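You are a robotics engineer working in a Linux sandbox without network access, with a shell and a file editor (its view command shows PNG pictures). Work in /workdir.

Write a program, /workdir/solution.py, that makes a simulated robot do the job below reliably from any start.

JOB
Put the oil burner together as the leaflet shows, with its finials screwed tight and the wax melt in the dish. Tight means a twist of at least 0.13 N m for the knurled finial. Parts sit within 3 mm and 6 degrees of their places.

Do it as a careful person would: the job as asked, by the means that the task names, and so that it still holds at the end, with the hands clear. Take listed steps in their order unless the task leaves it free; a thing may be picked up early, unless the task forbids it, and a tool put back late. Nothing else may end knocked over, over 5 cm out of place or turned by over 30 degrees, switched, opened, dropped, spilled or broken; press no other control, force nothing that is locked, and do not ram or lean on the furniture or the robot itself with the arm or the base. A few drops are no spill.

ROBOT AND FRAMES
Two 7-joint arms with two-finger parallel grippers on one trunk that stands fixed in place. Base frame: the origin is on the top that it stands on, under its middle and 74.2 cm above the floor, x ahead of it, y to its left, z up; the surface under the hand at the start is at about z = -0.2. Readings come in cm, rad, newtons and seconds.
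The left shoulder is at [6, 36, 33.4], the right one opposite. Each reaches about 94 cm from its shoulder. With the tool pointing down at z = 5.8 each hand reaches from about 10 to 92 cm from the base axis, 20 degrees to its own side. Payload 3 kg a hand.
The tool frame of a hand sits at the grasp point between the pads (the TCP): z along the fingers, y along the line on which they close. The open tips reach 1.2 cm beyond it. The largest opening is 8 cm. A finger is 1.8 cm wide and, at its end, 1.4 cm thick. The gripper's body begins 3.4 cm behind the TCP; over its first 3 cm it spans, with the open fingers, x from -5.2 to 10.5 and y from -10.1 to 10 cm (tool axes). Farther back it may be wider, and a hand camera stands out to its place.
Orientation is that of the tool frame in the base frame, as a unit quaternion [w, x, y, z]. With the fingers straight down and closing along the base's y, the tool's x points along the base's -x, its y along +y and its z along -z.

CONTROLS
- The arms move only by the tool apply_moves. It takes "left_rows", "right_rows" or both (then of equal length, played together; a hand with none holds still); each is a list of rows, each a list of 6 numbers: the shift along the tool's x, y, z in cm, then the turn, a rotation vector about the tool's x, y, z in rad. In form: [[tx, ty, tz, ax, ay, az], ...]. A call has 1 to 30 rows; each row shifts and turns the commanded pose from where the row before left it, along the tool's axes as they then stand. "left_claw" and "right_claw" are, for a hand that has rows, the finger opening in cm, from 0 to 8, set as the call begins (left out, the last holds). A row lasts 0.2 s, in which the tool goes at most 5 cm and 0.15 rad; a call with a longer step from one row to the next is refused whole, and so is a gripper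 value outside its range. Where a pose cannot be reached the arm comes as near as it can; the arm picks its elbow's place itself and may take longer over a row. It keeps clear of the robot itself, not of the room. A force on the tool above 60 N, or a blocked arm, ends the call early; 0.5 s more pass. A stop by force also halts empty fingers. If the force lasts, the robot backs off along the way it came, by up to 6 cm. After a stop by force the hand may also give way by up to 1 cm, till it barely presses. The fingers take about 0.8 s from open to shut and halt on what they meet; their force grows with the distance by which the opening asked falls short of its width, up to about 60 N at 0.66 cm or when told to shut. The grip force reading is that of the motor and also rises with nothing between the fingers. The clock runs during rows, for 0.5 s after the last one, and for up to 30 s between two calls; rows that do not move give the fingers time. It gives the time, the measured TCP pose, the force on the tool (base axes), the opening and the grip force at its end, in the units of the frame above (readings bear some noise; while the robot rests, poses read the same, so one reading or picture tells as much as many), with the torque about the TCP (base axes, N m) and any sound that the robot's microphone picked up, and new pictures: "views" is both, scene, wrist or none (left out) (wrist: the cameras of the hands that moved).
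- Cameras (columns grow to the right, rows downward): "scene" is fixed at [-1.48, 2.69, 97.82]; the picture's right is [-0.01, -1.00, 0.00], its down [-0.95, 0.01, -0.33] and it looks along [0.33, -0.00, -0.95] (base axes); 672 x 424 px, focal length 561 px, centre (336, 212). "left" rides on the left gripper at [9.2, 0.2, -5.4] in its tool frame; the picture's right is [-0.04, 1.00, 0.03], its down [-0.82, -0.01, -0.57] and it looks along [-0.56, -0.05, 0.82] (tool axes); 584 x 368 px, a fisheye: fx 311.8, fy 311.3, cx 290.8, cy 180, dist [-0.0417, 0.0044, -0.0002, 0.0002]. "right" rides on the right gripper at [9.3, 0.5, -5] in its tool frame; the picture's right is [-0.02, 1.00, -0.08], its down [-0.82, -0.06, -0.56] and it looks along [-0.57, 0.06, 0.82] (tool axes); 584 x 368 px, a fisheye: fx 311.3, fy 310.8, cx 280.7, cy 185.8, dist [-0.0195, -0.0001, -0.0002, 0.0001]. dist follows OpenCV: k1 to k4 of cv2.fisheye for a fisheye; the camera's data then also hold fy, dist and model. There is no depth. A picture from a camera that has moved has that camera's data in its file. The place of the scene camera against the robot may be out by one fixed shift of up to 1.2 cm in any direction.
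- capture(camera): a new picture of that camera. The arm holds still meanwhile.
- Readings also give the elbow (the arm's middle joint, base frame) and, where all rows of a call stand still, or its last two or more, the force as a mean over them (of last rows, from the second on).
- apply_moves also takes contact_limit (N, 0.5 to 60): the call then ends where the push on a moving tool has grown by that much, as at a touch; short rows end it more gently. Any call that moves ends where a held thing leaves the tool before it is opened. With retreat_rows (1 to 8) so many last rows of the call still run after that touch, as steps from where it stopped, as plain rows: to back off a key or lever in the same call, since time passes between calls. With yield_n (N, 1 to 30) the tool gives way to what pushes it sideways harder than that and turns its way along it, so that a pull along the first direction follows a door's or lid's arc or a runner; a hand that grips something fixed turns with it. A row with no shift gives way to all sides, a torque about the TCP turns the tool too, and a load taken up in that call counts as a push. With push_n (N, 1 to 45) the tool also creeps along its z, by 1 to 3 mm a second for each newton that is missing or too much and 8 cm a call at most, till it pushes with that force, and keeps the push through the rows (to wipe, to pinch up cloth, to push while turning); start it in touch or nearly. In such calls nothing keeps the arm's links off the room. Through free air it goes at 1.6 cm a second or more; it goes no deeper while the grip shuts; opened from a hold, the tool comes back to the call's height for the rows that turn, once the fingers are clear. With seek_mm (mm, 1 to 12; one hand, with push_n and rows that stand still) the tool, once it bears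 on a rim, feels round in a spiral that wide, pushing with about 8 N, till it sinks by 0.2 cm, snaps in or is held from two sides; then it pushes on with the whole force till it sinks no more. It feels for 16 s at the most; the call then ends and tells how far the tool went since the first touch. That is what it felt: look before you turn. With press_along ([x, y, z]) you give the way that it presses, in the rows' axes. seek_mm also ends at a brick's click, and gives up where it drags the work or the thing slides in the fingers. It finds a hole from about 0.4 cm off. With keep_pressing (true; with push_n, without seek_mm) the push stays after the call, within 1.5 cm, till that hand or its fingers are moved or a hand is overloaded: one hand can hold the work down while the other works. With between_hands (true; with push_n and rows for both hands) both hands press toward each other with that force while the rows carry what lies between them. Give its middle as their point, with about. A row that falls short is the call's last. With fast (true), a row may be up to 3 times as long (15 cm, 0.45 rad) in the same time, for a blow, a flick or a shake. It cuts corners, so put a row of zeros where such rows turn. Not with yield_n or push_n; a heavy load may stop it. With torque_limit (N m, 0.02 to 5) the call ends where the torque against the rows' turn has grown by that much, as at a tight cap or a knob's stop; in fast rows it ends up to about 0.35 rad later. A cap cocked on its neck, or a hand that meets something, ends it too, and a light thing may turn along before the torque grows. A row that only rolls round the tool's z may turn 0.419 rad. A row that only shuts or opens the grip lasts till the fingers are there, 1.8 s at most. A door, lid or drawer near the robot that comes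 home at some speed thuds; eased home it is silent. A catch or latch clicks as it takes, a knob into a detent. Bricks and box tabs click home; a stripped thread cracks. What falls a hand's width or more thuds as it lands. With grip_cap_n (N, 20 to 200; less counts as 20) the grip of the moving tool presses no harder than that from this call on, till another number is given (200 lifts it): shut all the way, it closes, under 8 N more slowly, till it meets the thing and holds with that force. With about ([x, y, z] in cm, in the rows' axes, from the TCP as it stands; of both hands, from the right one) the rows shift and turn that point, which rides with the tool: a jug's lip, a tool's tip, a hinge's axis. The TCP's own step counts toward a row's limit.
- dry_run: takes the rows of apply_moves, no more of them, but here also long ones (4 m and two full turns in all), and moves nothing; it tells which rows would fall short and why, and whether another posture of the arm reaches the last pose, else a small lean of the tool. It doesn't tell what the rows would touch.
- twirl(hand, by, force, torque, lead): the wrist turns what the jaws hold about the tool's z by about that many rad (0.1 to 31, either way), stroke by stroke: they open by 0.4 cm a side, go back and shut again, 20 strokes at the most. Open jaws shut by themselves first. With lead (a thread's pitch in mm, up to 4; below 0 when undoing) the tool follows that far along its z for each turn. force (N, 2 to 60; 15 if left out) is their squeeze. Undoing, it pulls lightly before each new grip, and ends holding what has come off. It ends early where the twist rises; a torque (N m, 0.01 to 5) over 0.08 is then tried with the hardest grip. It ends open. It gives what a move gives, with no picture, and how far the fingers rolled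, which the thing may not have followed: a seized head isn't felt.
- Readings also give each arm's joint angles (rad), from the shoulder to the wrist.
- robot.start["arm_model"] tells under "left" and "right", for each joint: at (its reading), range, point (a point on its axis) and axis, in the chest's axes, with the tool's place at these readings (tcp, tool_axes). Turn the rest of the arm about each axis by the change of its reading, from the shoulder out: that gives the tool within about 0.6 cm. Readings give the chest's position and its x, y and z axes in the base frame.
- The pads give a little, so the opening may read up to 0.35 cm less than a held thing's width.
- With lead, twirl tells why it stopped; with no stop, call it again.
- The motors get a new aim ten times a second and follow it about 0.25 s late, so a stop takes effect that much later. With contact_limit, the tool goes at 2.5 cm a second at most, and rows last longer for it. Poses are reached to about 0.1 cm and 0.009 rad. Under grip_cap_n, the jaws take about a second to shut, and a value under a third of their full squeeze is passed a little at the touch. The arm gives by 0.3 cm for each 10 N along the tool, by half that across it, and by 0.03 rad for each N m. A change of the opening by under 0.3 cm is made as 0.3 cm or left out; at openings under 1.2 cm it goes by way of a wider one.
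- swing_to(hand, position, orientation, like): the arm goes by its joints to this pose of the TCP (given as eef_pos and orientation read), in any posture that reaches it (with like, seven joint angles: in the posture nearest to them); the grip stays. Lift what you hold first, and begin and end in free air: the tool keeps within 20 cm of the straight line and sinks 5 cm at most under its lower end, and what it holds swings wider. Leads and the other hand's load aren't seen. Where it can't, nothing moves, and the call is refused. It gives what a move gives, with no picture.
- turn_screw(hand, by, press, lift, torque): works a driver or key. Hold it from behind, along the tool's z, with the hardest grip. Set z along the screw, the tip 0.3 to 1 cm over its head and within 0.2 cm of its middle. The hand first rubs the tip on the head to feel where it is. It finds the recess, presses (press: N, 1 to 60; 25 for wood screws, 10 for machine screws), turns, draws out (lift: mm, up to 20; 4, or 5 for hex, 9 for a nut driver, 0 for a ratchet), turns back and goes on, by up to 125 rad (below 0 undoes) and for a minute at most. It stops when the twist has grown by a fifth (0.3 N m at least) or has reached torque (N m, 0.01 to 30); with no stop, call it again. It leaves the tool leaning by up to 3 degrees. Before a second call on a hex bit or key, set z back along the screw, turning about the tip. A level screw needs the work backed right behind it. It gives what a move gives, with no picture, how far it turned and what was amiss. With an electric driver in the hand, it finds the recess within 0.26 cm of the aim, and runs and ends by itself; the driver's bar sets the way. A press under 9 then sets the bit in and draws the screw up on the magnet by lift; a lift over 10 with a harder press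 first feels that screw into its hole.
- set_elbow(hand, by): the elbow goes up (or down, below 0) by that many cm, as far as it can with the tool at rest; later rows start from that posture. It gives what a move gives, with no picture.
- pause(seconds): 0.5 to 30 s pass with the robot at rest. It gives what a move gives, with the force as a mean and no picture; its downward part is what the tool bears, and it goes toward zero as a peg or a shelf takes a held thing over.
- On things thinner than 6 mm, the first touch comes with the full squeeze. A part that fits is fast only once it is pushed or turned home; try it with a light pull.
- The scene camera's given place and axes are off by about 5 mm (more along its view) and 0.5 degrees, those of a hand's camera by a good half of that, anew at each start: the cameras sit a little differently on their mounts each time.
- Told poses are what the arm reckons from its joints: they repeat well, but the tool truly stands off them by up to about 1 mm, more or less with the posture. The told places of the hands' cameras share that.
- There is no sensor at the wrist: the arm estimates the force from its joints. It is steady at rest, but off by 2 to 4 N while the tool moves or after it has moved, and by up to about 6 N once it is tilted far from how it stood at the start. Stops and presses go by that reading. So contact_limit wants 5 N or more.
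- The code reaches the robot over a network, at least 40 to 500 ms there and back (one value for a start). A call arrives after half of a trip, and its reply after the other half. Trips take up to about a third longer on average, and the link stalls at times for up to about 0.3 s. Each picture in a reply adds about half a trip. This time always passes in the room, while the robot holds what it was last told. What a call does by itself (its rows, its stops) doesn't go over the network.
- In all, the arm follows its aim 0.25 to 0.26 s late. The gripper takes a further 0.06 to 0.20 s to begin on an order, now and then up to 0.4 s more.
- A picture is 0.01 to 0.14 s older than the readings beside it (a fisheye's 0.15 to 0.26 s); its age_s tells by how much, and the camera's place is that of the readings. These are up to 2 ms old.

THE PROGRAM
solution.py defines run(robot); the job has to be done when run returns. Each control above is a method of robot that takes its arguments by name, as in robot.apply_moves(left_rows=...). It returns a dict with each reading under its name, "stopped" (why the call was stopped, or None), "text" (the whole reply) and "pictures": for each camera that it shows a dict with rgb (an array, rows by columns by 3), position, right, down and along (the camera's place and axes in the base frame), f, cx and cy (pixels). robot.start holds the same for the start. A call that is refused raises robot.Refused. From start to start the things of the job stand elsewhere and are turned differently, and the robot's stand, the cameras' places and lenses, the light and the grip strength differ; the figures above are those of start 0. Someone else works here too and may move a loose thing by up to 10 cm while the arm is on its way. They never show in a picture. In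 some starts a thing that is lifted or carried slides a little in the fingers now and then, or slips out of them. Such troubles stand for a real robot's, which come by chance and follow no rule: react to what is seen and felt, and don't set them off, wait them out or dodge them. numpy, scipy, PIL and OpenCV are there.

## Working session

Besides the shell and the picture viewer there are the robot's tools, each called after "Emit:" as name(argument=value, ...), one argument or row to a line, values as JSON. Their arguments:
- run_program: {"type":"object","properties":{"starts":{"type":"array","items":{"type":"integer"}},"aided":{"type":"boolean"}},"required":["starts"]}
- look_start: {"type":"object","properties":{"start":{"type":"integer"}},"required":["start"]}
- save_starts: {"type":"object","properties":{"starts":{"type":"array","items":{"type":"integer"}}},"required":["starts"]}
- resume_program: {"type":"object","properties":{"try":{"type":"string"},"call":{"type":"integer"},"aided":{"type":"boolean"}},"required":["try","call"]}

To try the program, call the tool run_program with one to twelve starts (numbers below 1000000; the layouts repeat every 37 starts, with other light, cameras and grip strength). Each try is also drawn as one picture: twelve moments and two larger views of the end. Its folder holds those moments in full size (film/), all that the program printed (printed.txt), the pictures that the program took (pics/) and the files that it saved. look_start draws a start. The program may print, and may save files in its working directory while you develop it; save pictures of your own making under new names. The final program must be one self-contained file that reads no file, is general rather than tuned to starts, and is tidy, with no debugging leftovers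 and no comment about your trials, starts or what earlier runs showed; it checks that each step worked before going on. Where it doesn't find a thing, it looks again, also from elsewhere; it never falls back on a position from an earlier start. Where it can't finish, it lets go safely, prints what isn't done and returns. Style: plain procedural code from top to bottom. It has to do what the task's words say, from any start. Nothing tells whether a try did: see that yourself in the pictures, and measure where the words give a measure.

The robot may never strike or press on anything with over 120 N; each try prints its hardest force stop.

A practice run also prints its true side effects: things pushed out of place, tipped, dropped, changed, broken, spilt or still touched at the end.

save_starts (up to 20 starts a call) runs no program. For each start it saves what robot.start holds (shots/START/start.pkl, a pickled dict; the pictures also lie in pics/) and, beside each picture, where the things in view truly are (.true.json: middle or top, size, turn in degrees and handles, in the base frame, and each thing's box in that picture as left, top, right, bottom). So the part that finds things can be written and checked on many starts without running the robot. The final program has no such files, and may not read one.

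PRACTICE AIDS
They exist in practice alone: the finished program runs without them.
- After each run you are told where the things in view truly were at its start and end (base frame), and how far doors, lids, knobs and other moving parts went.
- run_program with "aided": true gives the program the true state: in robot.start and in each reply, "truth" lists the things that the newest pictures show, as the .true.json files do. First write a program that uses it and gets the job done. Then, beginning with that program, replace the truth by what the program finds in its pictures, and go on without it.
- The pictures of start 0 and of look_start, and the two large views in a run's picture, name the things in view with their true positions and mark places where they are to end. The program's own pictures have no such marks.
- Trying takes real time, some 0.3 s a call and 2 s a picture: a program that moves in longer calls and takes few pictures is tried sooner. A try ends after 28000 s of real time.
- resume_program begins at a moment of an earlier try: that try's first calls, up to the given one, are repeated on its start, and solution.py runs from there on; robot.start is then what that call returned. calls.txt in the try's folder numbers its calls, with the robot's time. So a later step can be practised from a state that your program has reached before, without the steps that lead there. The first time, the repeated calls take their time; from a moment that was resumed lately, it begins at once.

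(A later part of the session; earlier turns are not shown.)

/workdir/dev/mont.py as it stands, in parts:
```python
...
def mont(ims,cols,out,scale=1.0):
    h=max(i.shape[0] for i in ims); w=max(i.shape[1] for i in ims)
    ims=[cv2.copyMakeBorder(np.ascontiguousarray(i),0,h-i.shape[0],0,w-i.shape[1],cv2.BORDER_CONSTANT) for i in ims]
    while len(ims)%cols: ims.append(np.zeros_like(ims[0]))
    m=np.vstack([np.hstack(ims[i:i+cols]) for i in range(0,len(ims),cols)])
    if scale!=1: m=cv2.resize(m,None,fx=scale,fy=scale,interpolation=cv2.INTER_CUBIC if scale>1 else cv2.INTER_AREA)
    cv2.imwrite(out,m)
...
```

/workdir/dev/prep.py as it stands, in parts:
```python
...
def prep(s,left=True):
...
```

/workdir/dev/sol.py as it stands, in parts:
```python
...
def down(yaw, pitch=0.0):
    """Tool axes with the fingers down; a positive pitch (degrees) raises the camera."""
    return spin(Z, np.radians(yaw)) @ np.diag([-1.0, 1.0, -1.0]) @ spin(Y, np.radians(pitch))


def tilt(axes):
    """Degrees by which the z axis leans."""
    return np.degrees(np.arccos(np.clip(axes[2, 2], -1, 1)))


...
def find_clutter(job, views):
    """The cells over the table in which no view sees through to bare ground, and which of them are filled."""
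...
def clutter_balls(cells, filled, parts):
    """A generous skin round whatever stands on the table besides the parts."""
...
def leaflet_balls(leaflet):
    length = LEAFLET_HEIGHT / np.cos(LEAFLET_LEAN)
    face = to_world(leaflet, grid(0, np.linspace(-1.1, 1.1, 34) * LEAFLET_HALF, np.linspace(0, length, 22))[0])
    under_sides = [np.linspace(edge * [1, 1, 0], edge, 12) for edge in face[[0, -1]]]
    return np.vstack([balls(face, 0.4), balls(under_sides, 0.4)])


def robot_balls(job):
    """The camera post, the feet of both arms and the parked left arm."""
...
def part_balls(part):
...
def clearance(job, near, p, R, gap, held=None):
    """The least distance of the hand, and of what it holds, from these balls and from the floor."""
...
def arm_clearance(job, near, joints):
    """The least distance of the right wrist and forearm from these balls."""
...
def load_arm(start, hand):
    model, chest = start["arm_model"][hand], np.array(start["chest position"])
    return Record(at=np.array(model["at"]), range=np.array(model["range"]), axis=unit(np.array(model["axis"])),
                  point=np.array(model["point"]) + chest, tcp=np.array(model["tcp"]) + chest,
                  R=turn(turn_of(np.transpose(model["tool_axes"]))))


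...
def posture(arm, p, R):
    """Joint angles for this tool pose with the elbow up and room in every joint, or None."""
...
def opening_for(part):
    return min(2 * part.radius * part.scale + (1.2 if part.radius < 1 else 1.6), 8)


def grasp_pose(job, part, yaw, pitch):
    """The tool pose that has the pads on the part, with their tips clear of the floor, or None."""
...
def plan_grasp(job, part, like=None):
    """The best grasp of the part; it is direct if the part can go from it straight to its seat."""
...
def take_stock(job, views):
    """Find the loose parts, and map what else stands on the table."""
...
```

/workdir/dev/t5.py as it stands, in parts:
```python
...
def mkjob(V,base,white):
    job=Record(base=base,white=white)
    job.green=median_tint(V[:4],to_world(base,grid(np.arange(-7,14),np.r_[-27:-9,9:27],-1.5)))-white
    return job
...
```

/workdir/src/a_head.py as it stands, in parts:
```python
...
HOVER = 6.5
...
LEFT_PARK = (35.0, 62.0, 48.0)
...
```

```bash
cd /workdir; cat src/i_plan.py src/j_task.py
```

```text
# ---------------------------------------------------------------- choosing poses

def cheapest(job, choices, near, gap, wanted=1.5, least=0.15):
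    """Of choices with a cost and poses, the best that the arm reaches with room round the hand, or None."""
    arm, best = job.arms["right"], None
    for choice in sorted(choices, key=lambda choice: choice.cost):
        if best is not None and choice.cost >= best.cost:
            break
        room = wanted
        for p, R in choice.poses:
            room = min(room, clearance(job, near, p, R, gap)) if room >= least else room
        if room < least or (best is not None and choice.cost + 3 * (wanted - room) ** 2 >= best.cost):
            continue
        postures = [posture(arm, *choice.poses[end]) for end in {0, len(choice.poses) - 1}]
        if any(joints is None for joints in postures) or np.ptp(postures, axis=0).max() > 1.2:
            continue
        room = min(room, arm_clearance(job, near, postures))
        cost = (choice.cost + 3 * (wanted - room) ** 2 + 0.1 * np.abs(postures[0] - job.now["right_joint angles"]).max()
                + 0.3 * postures[0][4] ** 2 + postures[0][2] ** 2)
        if room >= least and (best is None or cost < best.cost):
            best = changed(choice, cost=cost, room=room)
    return best


def plan_look(job, target, sight, distance=17.0):
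    """A free pose from which the camera sees the target about along this line of sight."""
    ray = unit(np.array([-0.53, 0, 0.85]))
    choices = []
    for yaw, pitch, back in grid(range(0, 360, 15), range(-20, 60, 10), (0, 4, 9, 16)).reshape(-1, 3):
        R = down(yaw, pitch)
        p = target - R @ (job.eye + (distance + back) * ray)
        choices.append(Record(poses=[(p, R)], cost=4 * np.linalg.norm(R @ ray - sight) + abs(pitch) / 60 + back / 8))
    best = cheapest(job, choices, obstacles(job, target, 45), job.now["right_finger_gap"], 2.5, 1.8)
    if best is None:
        raise Setback("there is no room to look")
    return best.poses[0]


def line_of_sight(yaw, slant):
    return heading(np.radians(yaw)) * np.sin(np.radians(slant)) - Z * np.cos(np.radians(slant))


def opening_for(part):
    return min(2 * part.radius * part.scale + (1.2 if part.radius < 1 else 1.6), 8)


def grasp_pose(job, part, yaw, pitch):
    """The tool pose that has the pads on the part, with their tips clear of the floor, or None."""
    R = part.R @ down(yaw, pitch)
    touch = part.hold * Z
    if part.name == "ring":
        touch = touch + 0.2 * heading(np.radians(yaw)) * np.cos(3 * np.radians(yaw))
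    p = to_world(part, touch) - R @ [np.clip(-0.57 * R[2, 0], -0.4, 0.4), 0, 0.7]
    tips = p + grid([-0.9, 0.9], np.outer([-1, 1], [part.radius, opening_for(part) / 2 + 1.45]).ravel(), PAD_TIP) @ R.T
    lift = max((floor_height(job, tips, 0.3) + 0.15 - tips[..., 2]).max(), 0)
    return (p + lift * Z, R) if lift < (0.7 if part.name == "ring" else 0.3) else None


def in_hand(part, p, R):
    """The part's pose in the frame of a tool at this pose."""
    return changed(part, p=(part.p - p) @ R, R=R.T @ part.R)


def plan_grasp(job, part, like=None):
    """The best grasp of the part; it is direct if the part can go from it straight to its seat."""
    yaws = range(0, 360, 60 if part.name == "ring" else 10)
    pitches = [0] if part.name == "ring" else range(-80, 101, 10) if tilt(part.R) > 45 else range(-30, 51, 10)
    choices = []
    for yaw, pitch in grid(yaws, pitches).reshape(-1, 2):
        grasp = grasp_pose(job, part, yaw, pitch)
        if grasp is None or tilt(-grasp[1]) > 55:
            continue
        p, R = grasp
        direct = pitch in PITCHES[part.name] and tilt(part.R) < 5
        cost = 3 * (not direct) + (tilt(-R) / 35) ** 2 + (max(pitch / 45, -pitch / 30)) ** 2
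        if like is not None:
            cost += 3 * np.linalg.norm(turn_of(like.T @ R))
        choices.append(Record(poses=[(p - back * R[:, 2], R) for back in (0, 2, 4, HOVER)], cost=cost, direct=direct))
    return cheapest(job, choices, obstacles(job, part.p, 40, but=part), opening_for(part))


def plan_release(job, seats, leans=(0,), like=None):
    """The best tool pose that has the held part on one of these seats, leaning by one of these degrees."""
    held = job.held
    if held.name != "ring":
        side = unit(np.cross(X, held.R[:, 2]))
        held = changed(held, R=np.c_[np.cross(side, held.R[:, 2]), side, held.R[:, 2]])
    choices = []
    for seat in seats:
        for yaw, lean in grid(range(0, 360, 120 if held.name == "ring" else 10), leans).reshape(-1, 2):
            R = seat.R @ spin(Z, np.radians(yaw)) @ spin(Y, np.radians(lean)) @ held.R.T
            p = seat.p + held.radius * abs(np.sin(np.radians(lean))) * Z - R @ held.p
            cost = seat.cost + (lean / 8) ** 2 + (0 if like is None else 5 * np.linalg.norm(turn_of(like.T @ R)))
            if tilt(-R) < 65:
                choices.append(Record(poses=[(p, R), (p + 4 * Z, R)], cost=cost, seat=seat))
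    near = obstacles(job, seats[0].p, 60)
    near = near[(near[:, 2] > seats[0].p[2] + held.hold - 0.65) | (flat(near[:, :3] - job.base.p) > 7)]
    best = cheapest(job, choices, near, 2 * held.radius * held.scale + 0.6, least=0.05)
    if best is None:
        raise Setback(f"there is no room to put the {held.name} down")
    return best


def free_spots(job, part):
    """Places on the board where this part can stand with room round it, the best first."""
    half = BOARD_HALF - part.radius - 2
    local = grid(BOARD_AHEAD + np.linspace(-half[0], half[0], 7), np.linspace(-half[1], half[1], 19), -PLATE_THICK)
    local = local[np.abs(local[..., :2]).max(-1) > PLATE_HALF + 4 + part.radius]
    points = to_world(job.base, local)
    near = obstacles(job, job.base.p, 45)
    room = (flat(points[:, None] - near[:, :3]) - near[:, 3]).min(1) - part.radius
    cost = np.maximum(6 - room, 0) + np.abs(flat(points - job.arms["right"].point[0]) - 42) / 10
    return [Record(p=points[i], R=job.base.R, cost=cost[i]) for i in np.argsort(cost)[:6] if room[i] > 1]


# ---------------------------------------------------------------- getting to know the table

def clear_the_stage(job):
    """Lift both hands over everything, and park the left one out of the way."""
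    for hand in ("left", "right"):
        p, R = pose(job, hand)
        play(job, rows_between(p, R, np.r_[p[:2], max(p[2], 38)], R), hand)
    follow(job, path_through(job, [(np.array(LEFT_PARK), down(30))], "left"), "left")


def survey(job):
    """Pictures of the whole table, each time from other places than the time before."""
    views = []
    for x, y, yaw in SURVEYS[job.surveys % len(SURVEYS)]:
        stop = np.array([x, y, 34.0]), down(yaw, 25)
        if job.room is None:
            follow(job, path_through(job, [stop]))
        else:
            travel(job, *stop)
        if job.now["right_finger_gap"] < 7.5:
            set_gap(job, 8)
        views.append(look(job))
    job.surveys += 1
    return views


def find_base(job):
    """Find the base, measure it and the camera's mount from close by, and take stock of the parts."""
    views = []
    while job.base is None:
        if job.surveys >= len(SURVEYS):
            raise Setback("the work board is not to be seen")
        views += survey(job)
        job.white = median_tint(views, grid(np.arange(7, 14), np.arange(-20, 21), 0))
        job.base = find_board(views, job.white)
    cloth = to_world(job.base, grid(np.arange(-7, 14), np.r_[-27:-9, 9:27], -PLATE_THICK))
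    job.green = median_tint(views, cloth) - job.white
    job.eye = views[0].told_eye
    for stops in ([], [(0, 25), (60, -15), (120, 20), (180, 0), (-40, -5)]):
        for yaw, pitch in stops:
            travel(job, *plan_look(job, job.base.p + 3 * Z, line_of_sight(yaw, 32 - pitch), 20))
            views.append(look(job))
        job.base, job.mount = calibrate([aimed(view, np.zeros(6)) for view in views], job.base)
        views = [masked(aimed(view, job.mount)) for view in views]
        take_stock(job, views)
    if edge_share(views, job.base) < 0.5:
        raise Setback("the burner's base is not to be made out")


def is_new(job, part, but=None):
    """Whether this sighting is good, and of something other than the parts that are known."""
    points = to_world(part, np.outer([0.2, 0.5, 0.8], part.height * Z))
    return part.rating > SURE and all(outside_by(other, points).min() > 0.2
                                      for other in job.loose + job.fitted if other is not but)


def take_stock(job, views):
    """Find the loose parts, and map what else stands on the table."""
    job.leaflet = find_leaflet(job, [view for view in views if view.eye[2] > 35])
    cells, filled = find_clutter(job, views)
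    tall = cells[filled & (cells[..., 2] > 12)]
    job.loose = []
    for name in sorted(KINDS, key=lambda name: (name == "shield", -KINDS[name].radius)):
        tinted = [coloured(job, view, name) for view in views]
        for fallen in (False, True):
            for part in search(job, tinted, name, *TABLE_AREA, fallen) if missing(job, name) else []:
                middle = middle_of(part)
                on_clutter = name == "shield" and part.rating < 0.55 and (flat(tall - middle) < 2).any()
                if missing(job, name) and not on_clutter:
                    part = refine(job, tinted, part.rest, True)
                    job.loose += [part] if is_new(job, part) else []
    if job.base.bare:
        job.holders = holder_balls(job)
    job.room = np.vstack([robot_balls(job), leaflet_balls(job.leaflet), clutter_balls(cells, filled, job.loose),
                          job.holders])


def missing(job, name):
    return KINDS[name].count - sum(part.name == name for part in job.loose + job.fitted)


def holder_balls(job):
    """The rails under the ring and the pegs by the columns."""
    found = [np.zeros((0, 4))]
    for part in job.loose:
        if part.name == "ring":
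            found.append(balls(part.p + grid(np.linspace(-4.5, 4.5, 19), [-3, 3], -0.4) @ job.base.R.T, 0.3))
        if part.name == "column":
            found.append(balls(part.p + 1.5 * around(8), 0.5))
    return np.vstack(found)


def check_base(job, views):
    """Follow the base if the board has slid; gives whether it is to be seen about where it was."""
    span = np.linspace(-0.6, 0.6, 3)
    for shifts in (np.zeros((1, 3)), grid(span, span, 0).reshape(-1, 3)):
        fits = [fit_edges(views, changed(job.base, p=job.base.p + shift), [0.1, 0.1, 0, 0, 0, 0.01, 0], (7, 4, 2, 2))[0]
                for shift in shifts]
        base = max(fits, key=lambda fit: edge_share(views, fit))
        if edge_share(views, base) > 0.5:
            job.fitted = [changed(part, p=to_world(base, to_local(job.base, part.p))) for part in job.fitted]
            job.base = base
            return True
    return False


# ---------------------------------------------------------------- picking up

def sight(job, view, part):
    """The part as this view shows it, where it was or else nearby; None if it is gone."""
    still, _ = fit_edges([view], snap_to_colour([view], part, 0.45), [0.2, 0.2, 0, 0, 0, 0.1, 0], (5, 3, 2))
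    still = rated([view], still)
    if still.rating > 0.55:
        return still
    middle = middle_of(part)
    for fallen in (False, True):
        for found in search(job, [view], part.name, middle - 12, middle + 12, fallen):
            if found.rating > still.rating + 0.1 and is_new(job, found, but=part):
                return found
    return still if is_new(job, still, but=part) else None


def close_in(job, part):
    """Look at the part from two sides, ending right over it; gives the grasp that fits what is seen last."""
    views, like = [], None
    for _ in range(7):
        grasp = plan_grasp(job, part, like)
        if grasp is not None and len(views) > 1 and miss(job, *grasp.poses[-1]) < 1:
            return grasp
        if grasp is not None and views:
            travel(job, *grasp.poses[-1])
            like = grasp.poses[-1][1]
        else:
            R = pose(job)[1] if grasp is None else grasp.poses[0][1]
            yaw, now = [np.degrees(np.arctan2(-axes[0, 1], axes[1, 1])) for axes in (R, pose(job)[1])]
            side = 60 if (now + 100) % 360 >= (yaw + 100) % 360 else -60
            travel(job, *plan_look(job, middle_of(part), line_of_sight(yaw + side, 35)))
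        if abs(job.now["right_finger_gap"] - opening_for(part)) > 0.3:
            set_gap(job, opening_for(part))
        view = coloured(job, look(job), part.name)
        seen = sight(job, view, part)
        if seen is None:
            job.loose = [other for other in job.loose if other is not part]
            raise Setback(f"the {part.name} is no longer where it was")
        shift = (middle_of(seen) - middle_of(part)) * [1, 1, 0]
        views = (views if flat(shift) < 0.5 else []) + [view]
        rest = changed(seen.rest, p=seen.rest.p + (middle_of(seen) - middle_of(seen.rest)) * [1, 1, 0])
        vars(part).update(vars(refine(job, views, rest, True)))
    raise Setback(f"there is no grasp of the {part.name}")


def pick_up(job, part, grasp):
    p, R = grasp.poses[0]
    settle(job, p - (part.height - part.hold + 1) * R[:, 2], R, 0.5, contact_limit=8)
    settle(job, p, R, 0.25, contact_limit=8)
    held = in_hand(part, *pose(job))
    set_gap(job, 0)
    if not holds(job, part):
        raise Setback(f"the fingers missed the {part.name}")
    job.loose = [other for other in job.loose if other is not part]
    job.held = changed(held, p=held.p - to_world(held, held.hold * Z) * Y)
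    if slide(job, p + 1.5 * Z, R, 0.5, contact_limit=15) or slide(job, p + 1.5 * Z - 5 * R[:, 2], R):
        raise Setback(f"the {part.name} does not come free")


def easiest(job, name):
    """The loose part of this kind with the best grasp."""
    parts = [part for part in job.loose if part.name == name]
    if len(parts) > 1:
        parts.sort(key=lambda part: getattr(plan_grasp(job, part), "cost", np.inf))
    return parts[0]


# ---------------------------------------------------------------- putting down

def check_grip(job):
    """See how the part sits in the fingers by now, and where the base stands behind it."""
    view, held = coloured(job, look(job), job.held.name), job.held
    own = changed(view, eye=(view.eye - view.p) @ view.R, axes=view.axes @ view.R)
    spread = [0.2, 0.03, 0.2, 0, 0.1, 0.1 * (held.name == "ring"), 0]
    touch = to_world(held, held.hold * Z)
    fits = []
    for aside, slid, swung in grid((0, -0.4, 0.4), (0, -0.4, 0.4, 0.8, 1.2), (0, -0.2, 0.2)).reshape(-1, 3):
        guess = changed(held, p=touch + spin(Y, swung) @ (held.p - touch) + [aside, 0, slid], R=spin(Y, swung) @ held.R)
        fit, _ = fit_edges([own], guess, spread, (8, 5, 3, 2))
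        fits.append(changed(fit, edges=edge_share([own], fit) - 0.1 * np.linalg.norm(fit.p - held.p)))
        if fits[0].edges > 0.6:
            break
    fit = max(fits, key=lambda fit: fit.edges)
    has_slid = np.linalg.norm(fit.p - held.p) > 0.12 and fit.edges > edge_share([own], held) + 0.08
    if fit.edges > 0.3 and (has_slid or held.name in ("ring", "column")):
        job.held = fit
    behind = view.clear.copy()
    cv2.fillConvexPoly(behind, cv2.convexHull(trace(own, job.held)[1].astype(np.int32)), 0)
    return changed(view, clear=behind)


def lower(job, height, mouth):
    """Lower the tool by feel to this height, slowly at the height mouth; gives by how much it stays above."""
    for goal, stride in ((max(mouth - 0.6, height + 0.6), 0.12), (height + 0.6, 0.35), (height - 0.5, 0.12)):
        p, R = pose(job)
        if p[2] > goal + 0.3 and slide(job, np.r_[p[:2], goal], R, stride, contact_limit=6):
            break
    return pose(job)[0][2] - height


def let_go(job, back):
    """Open the fingers and draw the hand back by this shift; gives the part where it was left."""
    p, R = pose(job)
    held, job.held = job.held, None
    set_gap(job, 2 * held.radius * held.scale + 0.6)
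    slide(job, p + 2 * unit(back), R, 0.7)
    slide(job, p + back, R)
    return changed(held, p=p + R @ held.p, R=R @ held.R)


def set_aside(job):
    """Stand the held part upright on a free spot of the board, where it can be taken again."""
    tips_at = np.degrees(np.arctan2(2 * job.held.radius, job.held.height))
    leans = [lean for lean in range(-20, 21, 10) if abs(lean) < 0.55 * tips_at]
    release = plan_release(job, free_spots(job, job.held), leans)
    travel(job, *release.poses[1])
    check_grip(job)
    p, R = plan_release(job, [release.seat], leans, like=release.poses[0][1]).poses[0]
    slide(job, p + Z, R, 0.5, contact_limit=8)
    lower(job, p[2], p[2])
    part = let_go(job, -HOVER * R[:, 2])
    part = make_part(part.name, release.seat.p, part.R if tilt(part.R) < 1 else np.eye(3), part.scale)
    job.loose.append(changed(part, rest=part))


def seat_of(job, step):
    """The step's part as it stands when it is home."""
    name, rod, _, home = step
    place = np.zeros(3) if rod is None else ROD_CIRCLE * around(3)[rod]
    return changed(make_part(name, to_world(job.base, place + home * Z), job.base.R, job.base.scale), cost=0.0)


def put_home(job, step):
    """Bring the held part over its seat, lower it by feel and let go of it."""
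    name, _, meets, home = step
    scale = job.base.scale
    over = (ROD_HEIGHT + (3 if name in ("dish", "melt") else 1.8) - home) * scale
    mouth = (meets - home) * scale
    short = THREAD * (name == "finial")

    def release_pose(like):
        return plan_release(job, [seat_of(job, step)], like=like).poses[0]

    p, R = release_pose(None)
    travel(job, p + over * Z, R)
    for _ in range(3):
        check_base(job, [check_grip(job)])
        p, R = release_pose(R)
        if pose(job)[0][2] > p[2] + mouth + 4:
            settle(job, p + over * Z, R)
            settle(job, p + (mouth + 1) * Z, R, 0.5, contact_limit=8)
            check_grip(job)
            p, R = release_pose(R)
        settle(job, p + (mouth + 0.35) * Z, R, 0.4, contact_limit=8)
        above = lower(job, p[2] + short, p[2] + mouth)
        if above > 0.25:
            play(job, [np.zeros(6)] * 2, push_n=8, seek_mm=3, press_along=(-R[2]).tolist())
            above = lower(job, p[2] + short, p[2] + mouth)
        if abs(above) < 0.25:
            let_go(job, max(over, HOVER) * Z)
            return
        slide(job, np.r_[pose(job)[0][:2], p[2] + mouth + 1.2], R, 0.7)
    raise Setback(f"the {name} does not go home")


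def see_seat(job, step):
    """The step's part as it is seen at or about its seat, or None; it says whether it is seated."""
    views = []
    for again in range(3):
        seat = seat_of(job, step)
        view = look(job)
        if again or np.linalg.norm(pixels(view, middle_of(seat)) - view.centre) > 100 or view.eye[2] > 32:
            R = pose(job)[1]
            yaw = (np.degrees(np.arctan2(-R[0, 1], R[1, 1])) + 100) % 360 - 100
            sight_line = line_of_sight(yaw + (60 if yaw < 100 else -120), 25)
            travel(job, *plan_look(job, middle_of(seat), sight_line))
            view = look(job)
        views.append(coloured(job, view, seat.name))
        check_base(job, views)
        seat = seat_of(job, step)
        fit = rated(views, fit_edges(views, seat, [0.15] * 3 + [0.04] * 3 + [0], (5, 3, 2, 2))[0])
        if fit.edges > 0.4 and np.linalg.norm(middle_of(fit) - middle_of(seat)) < 0.25 and tilt(fit.R) < 5:
            return changed(fit, seated=True)
    guesses = [snap_to_colour(views, changed(seat, p=seat.p + up * Z), 1.5) for up in (0, 0.5, 1.0)]
    fit = max((refine(job, views, guess, True) for guess in guesses), key=lambda fit: fit.rating)
    return changed(fit, seated=False) if fit.rating > SURE else None


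def screw_down(job, step):
    """Run the finial down its rod in long strokes of the wrist, then tighten it."""
    arm, width = job.arms["right"], 2 * KINDS["finial"].radius * job.base.scale
    p = seat_of(job, step).p + (PAD_TIP + 0.4) * Z
    R = pose(job)[1]
    R = down(np.degrees(np.arctan2(-R[0, 1], R[1, 1])))
    travel(job, p + 3 * Z, R)
    set_gap(job, width + 0.9)
    settle(job, p, R, 0.4, contact_limit=8)

    def roll_to(angle, **options):
        by = (angle - job.now["right_joint angles"][6])
        count = int(abs(by) / 0.4) + 1
        return play(job, [np.r_[np.zeros(5), by / count]] * count, **options)

    for _ in range(10):
        roll_to(arm.range[6, 0] + 0.35)
        settle(job, p, down(np.degrees(np.arctan2(-pose(job)[1][0, 1], pose(job)[1][1, 1]))))
        set_gap(job, 0)
        if abs(job.now["right_finger_gap"] - width) > 0.4:
            raise Setback("the finial is not on its rod")
        snug = roll_to(arm.range[6, 1] - 0.35, torque_limit=0.1)
        set_gap(job, width + 0.9)
        if snug:
            break
    roll_to(arm.range[6].mean())
    R = down(np.degrees(np.arctan2(-pose(job)[1][0, 1], pose(job)[1][1, 1])))
    settle(job, p, R)
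    set_gap(job, width + 0.9, force=200)
    for _ in range(4):
        reply = noted(job, job.robot.twirl(hand="right", by=5, force=15, torque=TIGHT, lead=1))
        if "rose to the torque" in str(reply["stopped"]):
            slide(job, p + HOVER * Z, pose(job)[1], 1.5)
            return
    raise Setback("the finial does not come tight")


# ---------------------------------------------------------------- the job

def back_out(job):
    """After a setback: draw the hand up, and set down what it still holds."""
    p, R = pose(job)
    if job.held is None and job.now["right_finger_force"] > 5:
        set_gap(job, job.now["right_finger_gap"] + 0.9)
    reach = 2 if job.held is None else job.held.p[2] + 1.5
    if flat(p - job.base.p) < 9:
        slide(job, np.r_[p[:2], max(p[2], job.base.p[2] + ROD_HEIGHT + 1.5 + reach)], R, 0.5, contact_limit=20)
    elif p[2] < floor_height(job, p) + 8:
        slide(job, p - 5 * R[:, 2], R, 0.5, contact_limit=20)
    if job.held is not None:
        set_aside(job)


def try_step(job, step):
    """One go at a step; gives whether its part is home."""
    name = step[0]
    if not job.carried:
        if not any(part.name == name for part in job.loose):
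            take_stock(job, survey(job))
            return False
        part = job.next if job.next is not None else easiest(job, name)
        job.next = None
        grasp = close_in(job, part)
        pick_up(job, part, grasp)
        if not grasp.direct:
            set_aside(job)
            job.next = job.loose[-1]
            return False
        job.carried = True
        put_home(job, step)
        if name == "finial":
            screw_down(job, step)
    part = see_seat(job, step) if missing(job, name) else None
    job.carried = False
    if part is None:
        return False
    (job.fitted if part.seated else job.loose).append(part)
    job.next = None if part.seated else part
    return part.seated


def do_step(job, step):
    set_back = False
    for _ in range(10):
        try:
            if set_back:
                back_out(job)
            set_back = False
            if try_step(job, step):
                return
        except (Setback, job.robot.Refused) as trouble:
            print(f"{step[0]}: {trouble}")
            set_back = True
    raise Setback(f"the {step[0]} could not be fitted")


def leave(job):
    """End with empty fingers, well over the work."""
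    try:
        back_out(job)
    except (Setback, job.robot.Refused) as trouble:
        print(trouble)
    if job.held is not None:
        lower(job, floor_height(job, pose(job)[0]), 0)
        let_go(job, HOVER * Z)
    slide(job, *raised(job, *pose(job), 28))


def run(robot):
    job = Record(robot=robot, now=dict(robot.start), arms={hand: load_arm(robot.start, hand) for hand in ("left", "right")},
                 mount=np.zeros(6), surveys=0, base=None, room=None, loose=[], fitted=[], held=None,
                 next=None, carried=False)
    try:
        clear_the_stage(job)
        find_base(job)
        for step in STEPS:
            do_step(job, step)
            job.base.bare = False
    except (Setback, robot.Refused) as trouble:
        print(f"Stopped: {trouble}. Not done: " + ", ".join(step[0] for step in STEPS[len(job.fitted):]))
    if job.room is not None:
        leave(job)
```

```bash
cd /workdir; cat dev/hooks.py dev/build.sh dev/t9.py dev/prep.py dev/ed.py dev/data.py; ls runs
```

```text
# ---- DEV HOOKS
import pickle, time, traceback
np.set_printoptions(precision=2, suppress=True, linewidth=200)
_LOG, _TXT, _J = [], [], [None]
_NAMES = {'cup': 'candle cup', 'tea light': 'tea light', 'shield': 'wind shield', 'ring': 'dish ring', 'column': 'wooden column', 'dish': 'ceramic dish', 'melt': 'wax melt', 'finial': 'finial'}
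def _say(*a):
    _TXT.append(f"{_J[0].now['clock']:.0f} " + ' '.join(f'{x:.2f}' if isinstance(x, (float, np.floating)) else str(x) for x in a))
def _err(part):
    T = [t for t in _J[0].now.get('truth') or [] if _NAMES[part.name] in t['name']]
    m = middle_of(part); s = f"{part.name}{m} t{tilt(part.R):.0f} c{getattr(part,'colour',0):.2f} e{getattr(part,'edges',0):.2f}"
    if not T: return s
    t = min(T, key=lambda t: np.linalg.norm(m - t['centre'])); return s + f" err{m - t['centre']} T{t['tilt']}"
def _wrap(name, after):
    f = globals()[name]
    def g(job, *a, **k):
        _J[0] = job; before = dict(vars(job))
        try: r = f(job, *a, **k)
        except Setback as e:
            if not getattr(e, 'said', 0): _say('SETBACK', name, e); e.said = 1
            raise
        after(job, r, before, *a, **k); return r
    globals()[name] = g
def _plain(x): return {k: v for k, v in vars(x).items() if k not in ('outline', 'rest')} if x is not None else None
def _look(job, v, b):
    c = dict(job.now['pictures']['right']); c['rgb'] = cv2.imencode('.png', c['rgb'])[1]
    c.update(p=v.p, R=v.R, gap=v.gap, truth=job.now.get('truth'), mount=job.mount, base=_plain(job.base), held=_plain(job.held), clock=job.now['clock'],
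             white=getattr(job, 'white', None), green=getattr(job, 'green', None), q=job.now['right_joint angles'], ql=job.now['left_joint angles'],
             tag=[f.name for f in traceback.extract_stack() if f.name not in ('g', '_look')][-1], loose=[_plain(p) for p in job.loose], fitted=[_plain(p) for p in job.fitted])
    _LOG.append(c)
def _world(job, h):
    p, R = pose(job); return changed(h, p=p + R @ h.p, R=R @ h.R)
def _play(job, r, b, rows, hand='right', **k):
    t = job.now['text']
    if r or 'out of reach' in t or 'heard' in t or 'seek_mm' in k:
        _say('  stop', pose(job)[0], job.now['right_wrist_force'], list(k), [l[:110] for l in t.split('\n') if not l.startswith(('left_', 'right_', 'chest', 'clock', 'right joints', 'left joints', 'stops so', 'stopped in'))])
_wrap('look', _look); _wrap('play', _play)
_wrap('take_stock', lambda job, r, b, v: _say('stock #%d' % len(_LOG), job.base.p, job.base.scale, job.mount, *['\n     ' + _err(p) for p in job.loose]))
_wrap('sight', lambda job, r, b, v, p: _say('  sight #%d' % (len(_LOG) - 1), r and _err(r)))
_wrap('close_in', lambda job, r, b, p: _say('GRASP', _err(p), 'direct', r.direct, 'room', r.room, 'tilt', tilt(-r.poses[0][1]), 'cost', r.cost))
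_wrap('pick_up', lambda job, r, b, p, g: _say('  held', job.now['right_finger_gap'], _err(_world(job, job.held))))
_wrap('check_grip', lambda job, r, b: _say('  grip #%d' % (len(_LOG) - 1), job.held.p - b['held'].p, np.degrees(turn_of(job.held.R @ b['held'].R.T)), _err(_world(job, job.held))))
_wrap('check_base', lambda job, r, b, v: _say('  base', r, job.base.p - b['base'].p, edge_share(v, job.base)))
_wrap('lower', lambda job, r, b, *a: _say('  lower', r))
_wrap('see_seat', lambda job, r, b, s, *a: _say('SEAT #%d' % (len(_LOG) - 1), r and (r.seated, r.p - seat_of(job, s).p, _err(r))))
_wrap('set_aside', lambda job, r, b: _say('ASIDE', _err(job.loose[-1])))
_wrap('screw_down', lambda job, r, b, s: _say('SCREWED'))
_wrap('travel', lambda job, r, b, p, R: None)
_wrap('try_step', lambda job, r, b, s: None)
_run = run
def run(robot):
    try: _run(robot)
    except Exception: print(traceback.format_exc()[-700:])
    finally:
        pickle.dump(_LOG, open('log.pkl', 'wb')); open('log.txt', 'w').write('\n'.join(_TXT) + '\n')
        print('fitted', len(_J[0].fitted), 'clock', _J[0].now['clock'], 'cpu', round(time.process_time()))
#!/bin/bash
cd /workdir; if [ "$1" = final ]; then cat src/[a-z]_*.py > solution.py; else cat src/[a-z]_*.py dev/hooks.py > solution.py; fi
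python3 -c "import ast;ast.parse(open('solution.py').read())"; wc -l solution.py
# offline check of the planners on the collected surveys
from t5 import *
st=pickle.load(open('../shots/0/start.pkl','rb'))
arms={h:load_arm(st,h) for h in('left','right')}
print([[posture(arms['right'],np.array([x,y,34.]),down(w,25)) is not None for x,y,w in S] for S in SURVEYS])
for s in (map(int,sys.argv[1:]) if sys.argv[1:] else CAL):
    V,base,white,T=prep(s); job=mkjob(V,base,white); S=[v for v in V if v.tag in('survey','base')]; t0=time.time()
    job.arms=arms; job.now=dict(st); job.now['left_joint angles']=posture(arms['left'],np.array(LEFT_PARK),down(30)); job.fitted=[]; job.eye=S[0].told_eye
    take_stock(job,S); o=f'{s} {len(job.loose)} {time.time()-t0:.1f}s '
    for p in job.loose:
        t0=time.time(); g=plan_grasp(job,p)
        if g is None: o+=f'\n   {p.name}{p.p.round()} NONE'
        elif not g.direct or g.room<.8 or time.time()-t0>1: 
            h=in_hand(p,*g.poses[0]); o+=f'\n   {p.name}{p.p.round()} t{tilt(p.R):.0f} d{g.direct} room {g.room:.1f} tool {tilt(-g.poses[0][1]):.0f} pitch {np.degrees(np.arctan2(h.R[0,2],-h.R[2,2])):.0f} {time.time()-t0:.1f}s'
            if not g.direct:
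                job.held=h; t0=time.time()
                try: r=plan_release(job,free_spots(job,h),(-20,-10,0,10,20)); o+=f' -> {r.seat.p.round()} room {r.room:.1f} tilt {tilt(-r.poses[0][1]):.0f} {time.time()-t0:.1f}s'
                except Setback as e: o+=' NO RELEASE'
    print(o)
from load import *
from data import *
from mont import mont
CAL=pickle.load(open('/workdir/dev/calib.pkl','rb'))
def prep(s,left=True):
    L=pickle.load(open(glob.glob(f'/workdir/runs/01[12]_start{s}')[0]+'/log.pkl','rb'))
    white,m,p,R,sc=CAL[s]; base=Record(p=p,R=R,scale=sc,outline=base_outline,bare=True); V=[]
    mk=lambda c,m: changed(masked(aimed(make_view(c,c['p'],c['R'],c['gap']),m)),tag=c['tag'].replace('light','tea light'),rgb=c['rgb'],hand=c['hand'])
    V=[mk(c,m) for c in L if c['hand']=='right']
    if left:
        W=[mk(c,np.zeros(6)) for c in L if c['hand']=='left']; wl=median_tint(W,grid(np.arange(7,14),np.arange(-20,21),-.4))
        b,ml=calibrate(W,base); ml[:3]+=(base.p-b.p)@W[0].R
        V+=[changed(masked(aimed(v,ml)),tint=v.tint-wl+white) for v in W[1:3]]
    return V,base,white,truth(L)
def crop(v,target,half,n=300):
    z=unit(np.array(target,float)-v.eye); x=unit(np.cross(z,Z)); y=np.cross(z,x)
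    g=np.linspace(-half,half,n); P=np.array(target)+g[None,:,None]*x+g[:,None,None]*y
    uv=pixels(v,P).astype(np.float32)
    im=cv2.remap(v.rgb,uv[...,0],uv[...,1],cv2.INTER_CUBIC)[...,::-1].copy()
    im=(255*(im/255.)**.7).astype(np.uint8)
    def to(Q):
        d=Q-v.eye; d=d/(d@z)[:,None]*((target-v.eye)@z); return (np.c_[d@x,d@y]/half+1)*(n-1)/2
    return im,to

def draw(v,part,half=None,n=300,txt=''):
    im,to=crop(v,to_world(part,Z*part.height/2),half or np.hypot(part.radius*(1.5 if part.name=='ring' else 1),part.height/2)*1.25,n)
    for q in to(to_world(part,trace(v,part)[0])): cv2.circle(im,tuple(np.round(q).astype(int)),1,(0,0,255),-1)
    cv2.putText(im,txt,(3,14),0,.5,(0,255,255),1)
    return im
def from_truth(k,t,base):
    z=base.p[2]-1.5*base.scale
    if t['foot_top_z'][0]<z-.4: z-=.85*base.scale
    return make_part(k,np.r_[t['centre'][:2],z],np.eye(3),base.scale)
def rep(f,a,b,n=1):
    p='/workdir/src/'+f; s=open(p).read(); assert s.count(a)>=1,(f,a); assert n!=1 or s.count(a)==1,('many',f,a); open(p,'w').write(s.replace(a,b))
def fn(f,name,new):
    import re
    p='/workdir/src/'+f; s=open(p).read(); a=s.index('def '+name+'('); m=re.search(r'\n\n\n(?=\S)',s[a:]); b=a+m.start() if m else len(s.rstrip('\n'))
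    s=s[:a]+new.strip('\n')+s[b:] if new.strip() else s[:a].rstrip('\n')+s[b:]
    open(p,'w').write(s)
import pickle,glob,numpy as np
def sets():
    out={}
    for d in sorted(glob.glob('/workdir/runs/01[12]_start*')):
        out[int(d.split('start')[1])]=pickle.load(open(d+'/log.pkl','rb'))
    return dict(sorted(out.items()))
KIND={'candle cup':'cup','tea light':'tea light','wind shield':'shield','dish ring':'ring','wooden column':'column','ceramic dish':'dish','wax melt':'melt','finial':'finial','burner base':'base','leaflet':'leaflet'}
def kind(n):
    for k,v in KIND.items():
        if k in n: return v
    return n
def truth(L):
    T={}
    for c in L:
        for t in c.get('truth') or []:
            k=kind(t['name'])
            if not any(np.linalg.norm(np.array(t['centre'])-u['centre'])<1 for u in T.get(k,[])): T.setdefault(k,[]).append(t)
    return T
003_start0
004_start0
005_start0
006_start0
007_start0
008_start0
009_start0
010_start0
011_start1
011_start10
011_start16
011_start17
011_start2
011_start4
012_start0
012_start13
012_start18
012_start21
012_start24
012_start30
012_start33
012_start52
012_start56
012_start8
```

View /workdir/start0/pics/000_scene.png

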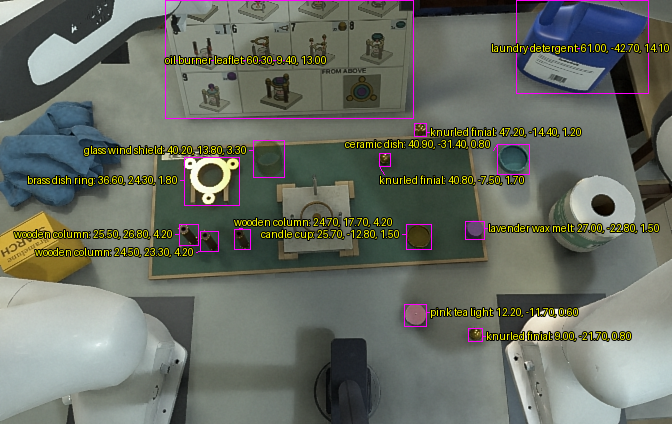

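```bash
cd /workdir/dev; cat t5.py | head -30; cat > t10.py <<'E'
# cache jobs after take_stock
from t5 import *
import os
st=pickle.load(open('../shots/0/start.pkl','rb'))
arms={h:load_arm(st,h) for h in('left','right')}
def getjob(s,fresh=False):
    f=f'/tmp/job{s}.pkl'
    if os.path.exists(f) and not fresh: return pickle.load(open(f,'rb'))
    V,base,white,T=prep(s); job=mkjob(V,base,white); S=[v for v in V if v.tag in('survey','base')]
    job.arms=arms; job.now={k:v for k,v in st.items() if k!='pictures'}; job.now['left_joint angles']=posture(arms['left'],np.array(LEFT_PARK),down(30)); job.fitted=[]; job.eye=S[0].told_eye; job.held=None
    take_stock(job,S); job.T=T; job.cf=find_clutter(job,S)
    pickle.dump(job,open(f,'wb')); return job
if __name__=='__main__':
    for s in map(int,sys.argv[1:]): getjob(s,True)
E
(python3 t10.py 0 1 2 4 8 10 13 16 & python3 t10.py 17 18 21 24 30 33 52 56; wait) 2>&1 | tail
```

```text
from prep import *
import sys
def mkjob(V,base,white):
    job=Record(base=base,white=white)
    job.green=median_tint(V[:4],to_world(base,grid(np.arange(-7,14),np.r_[-27:-9,9:27],-1.5)))-white
    return job
def match(p,T):
    m=middle_of(p); t=min(T[p.name],key=lambda t:np.linalg.norm(m-t['centre'])); return np.linalg.norm(m-t['centre']),t
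if __name__=='__main__':
  st={k:([],[]) for k in KINDS}
  for s in CAL:
    V,base,white,T=prep(s); job=mkjob(V,base,white); S=[v for v in V if v.tag in('survey','base')]; t0=time.time()
    for k,K in KINDS.items():
        F=search(job,[coloured(job,v,k) for v in S],k,[3,-56],[60,50]); n=0
        for f in F:
            d,t=match(f,T); ok=d<(1.5 if k=='ring' else .8); n+=ok
            st[k][not ok].append((round(float(f.colour),2),round(float(f.edges),2),s)+(() if ok else (tuple(np.round(f.p[:2]-base.p[:2]).astype(int).tolist()),)))
        if n!=K.count: print('MISS',s,k,n,[(middle_of(f),f.colour,f.edges) for f in F[:K.count]],[t['centre'] for t in T[k]])
  print(time.time()-t0)
  for k,(a,b) in st.items():
    print(k,'\n  true',sorted(a,key=lambda x:(x[0]+2*x[1]))[:6],'\n  false',sorted(b,key=lambda x:-(x[0]+2*x[1]))[:6])
```

```bash
cd /workdir/dev; cat > t11.py <<'E'
from t10 import *
def why(job,part):
    groups=dict(robot=robot_balls(job),leaf=leaflet_balls(job.leaflet),clut=clutter_balls(*job.cf,job.loose),hold=job.holders,parts=np.vstack([part_balls(p) for p in job.loose if p is not part]),floor=np.zeros((0,4)))
    rows=[]
    for yaw in range(0,360,60 if part.name=='ring' else 10):
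        for pitch in ([0] if part.name=='ring' else range(-80,101,10) if tilt(part.R)>45 else range(-30,51,10)):
            g=grasp_pose(job,part,yaw,pitch)
            if g is None or tilt(-g[1])>55: continue
            p,R=g; qs=[posture(job.arms['right'],p-b*R[:,2],R) for b in (0,HOVER)]
            if any(q is None for q in qs): continue
            c={k:min(clearance(job,b,p-back*R[:,2],R,opening_for(part)) for back in (0,2,4,HOVER)) for k,b in groups.items()}
            c.update({'arm'+k:arm_clearance(job,b,qs) for k,b in groups.items() if k in('robot','leaf','clut')})
            rows.append((min(c.values()),yaw,pitch,{k:round(float(v),1) for k,v in c.items() if v<1.5}))
    print('    n',len(rows))
    for r in sorted(rows,key=lambda r:-r[0])[:4]: print('    ',r[1:])
if __name__=='__main__':
  for s in map(int,sys.argv[1:]):
    job=getjob(s)
    for p in job.loose:
        if plan_grasp(job,p) is None:
            print(s,p.name,p.p,tilt(p.R)); why(job,p)
E
python3 t11.py 0 4 10 13 16
```

```text
0 ring [37.57 24.34  1.78] 0.0
    n 5
     (120, 0, {'hold': 0.6, 'parts': 0.1})
     (300, 0, {'hold': 0.6, 'parts': 0.1})
     (0, 0, {'hold': -0.4})
     (60, 0, {'hold': -0.4})
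4 finial [ 52.26 -13.59  -0.04] 8.537736462515939e-07
    n 237
     (40, -10, {'leaf': -0.8, 'clut': -0.6, 'armleaf': -0.9})
     (30, -10, {'leaf': -1.0, 'clut': 0.7, 'armleaf': -0.9})
     (20, -10, {'leaf': -1.0, 'armleaf': -1.0})
     (10, -10, {'leaf': -1.1, 'armleaf': -1.0})
10 dish [ 40.78 -27.59  -0.23] 18.551723249120748
    n 119
     (350, 0, {'clut': -1.2, 'parts': 1.4, 'armclut': -1.2})
     (0, 0, {'clut': -0.6, 'parts': 1.4, 'armclut': -1.3})
     (90, 0, {'clut': -0.9, 'armclut': -1.4})
     (270, 0, {'clut': -0.9, 'armclut': -1.4})
10 finial [ 41.25 -21.69   0.13] 8.537736462515939e-07
    n 186
     (120, 50, {'robot': 1.2, 'leaf': -0.8, 'clut': 1.2, 'hold': 1.2, 'parts': 0.4, 'floor': 1.2, 'armrobot': 0.7, 'armleaf': 0.7, 'armclut': 0.7})
     (60, 30, {'leaf': -1.0, 'clut': -1.0, 'armleaf': -0.6, 'armclut': -0.8})
     (80, 20, {'leaf': -0.7, 'clut': -0.3, 'armleaf': 1.4, 'armclut': -1.0})
     (120, 30, {'leaf': -1.0, 'clut': -0.8, 'parts': 1.2})
13 cup [ 7.99 -4.43 -0.9 ] 0.0
    n 137
     (350, 50, {'robot': -0.9, 'armrobot': 0.2, 'armleaf': 0.2, 'armclut': 0.2})
     (0, 50, {'robot': -1.2, 'armrobot': 0.2, 'armleaf': 0.2, 'armclut': 0.2})
     (10, 50, {'robot': -1.4, 'armrobot': 0.2, 'armleaf': 0.2, 'armclut': 0.2})
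     (20, 50, {'robot': -1.6, 'armrobot': -0.5, 'armleaf': 0.2, 'armclut': 0.2})
16 finial [ 38.98 -40.76   0.3 ] 89.69754001186107
    n 0
16 finial [45.02 -9.8   0.81] 115.38718316505165
    n 14
     (130, 100, {'leaf': -1.7, 'parts': -0.8, 'armleaf': -1.2})
     (120, 100, {'leaf': -1.7, 'parts': 0.2, 'armleaf': -1.8})
     (130, 90, {'leaf': -2.0, 'parts': -1.1, 'armleaf': -2.7})
     (120, 90, {'leaf': -2.6, 'parts': -0.1, 'armleaf': -3.3})
```

```bash
cd /workdir/dev; python3 - <<'E'
from mont import mont
import cv2,glob
ims=[cv2.imread(glob.glob(f'/workdir/shots/{s}/pics/*scene.png')[0]) for s in (4,10,13,16)]
mont(ims,2,'/workdir/v/a.png',1)
E
```

```text
(no output)
```

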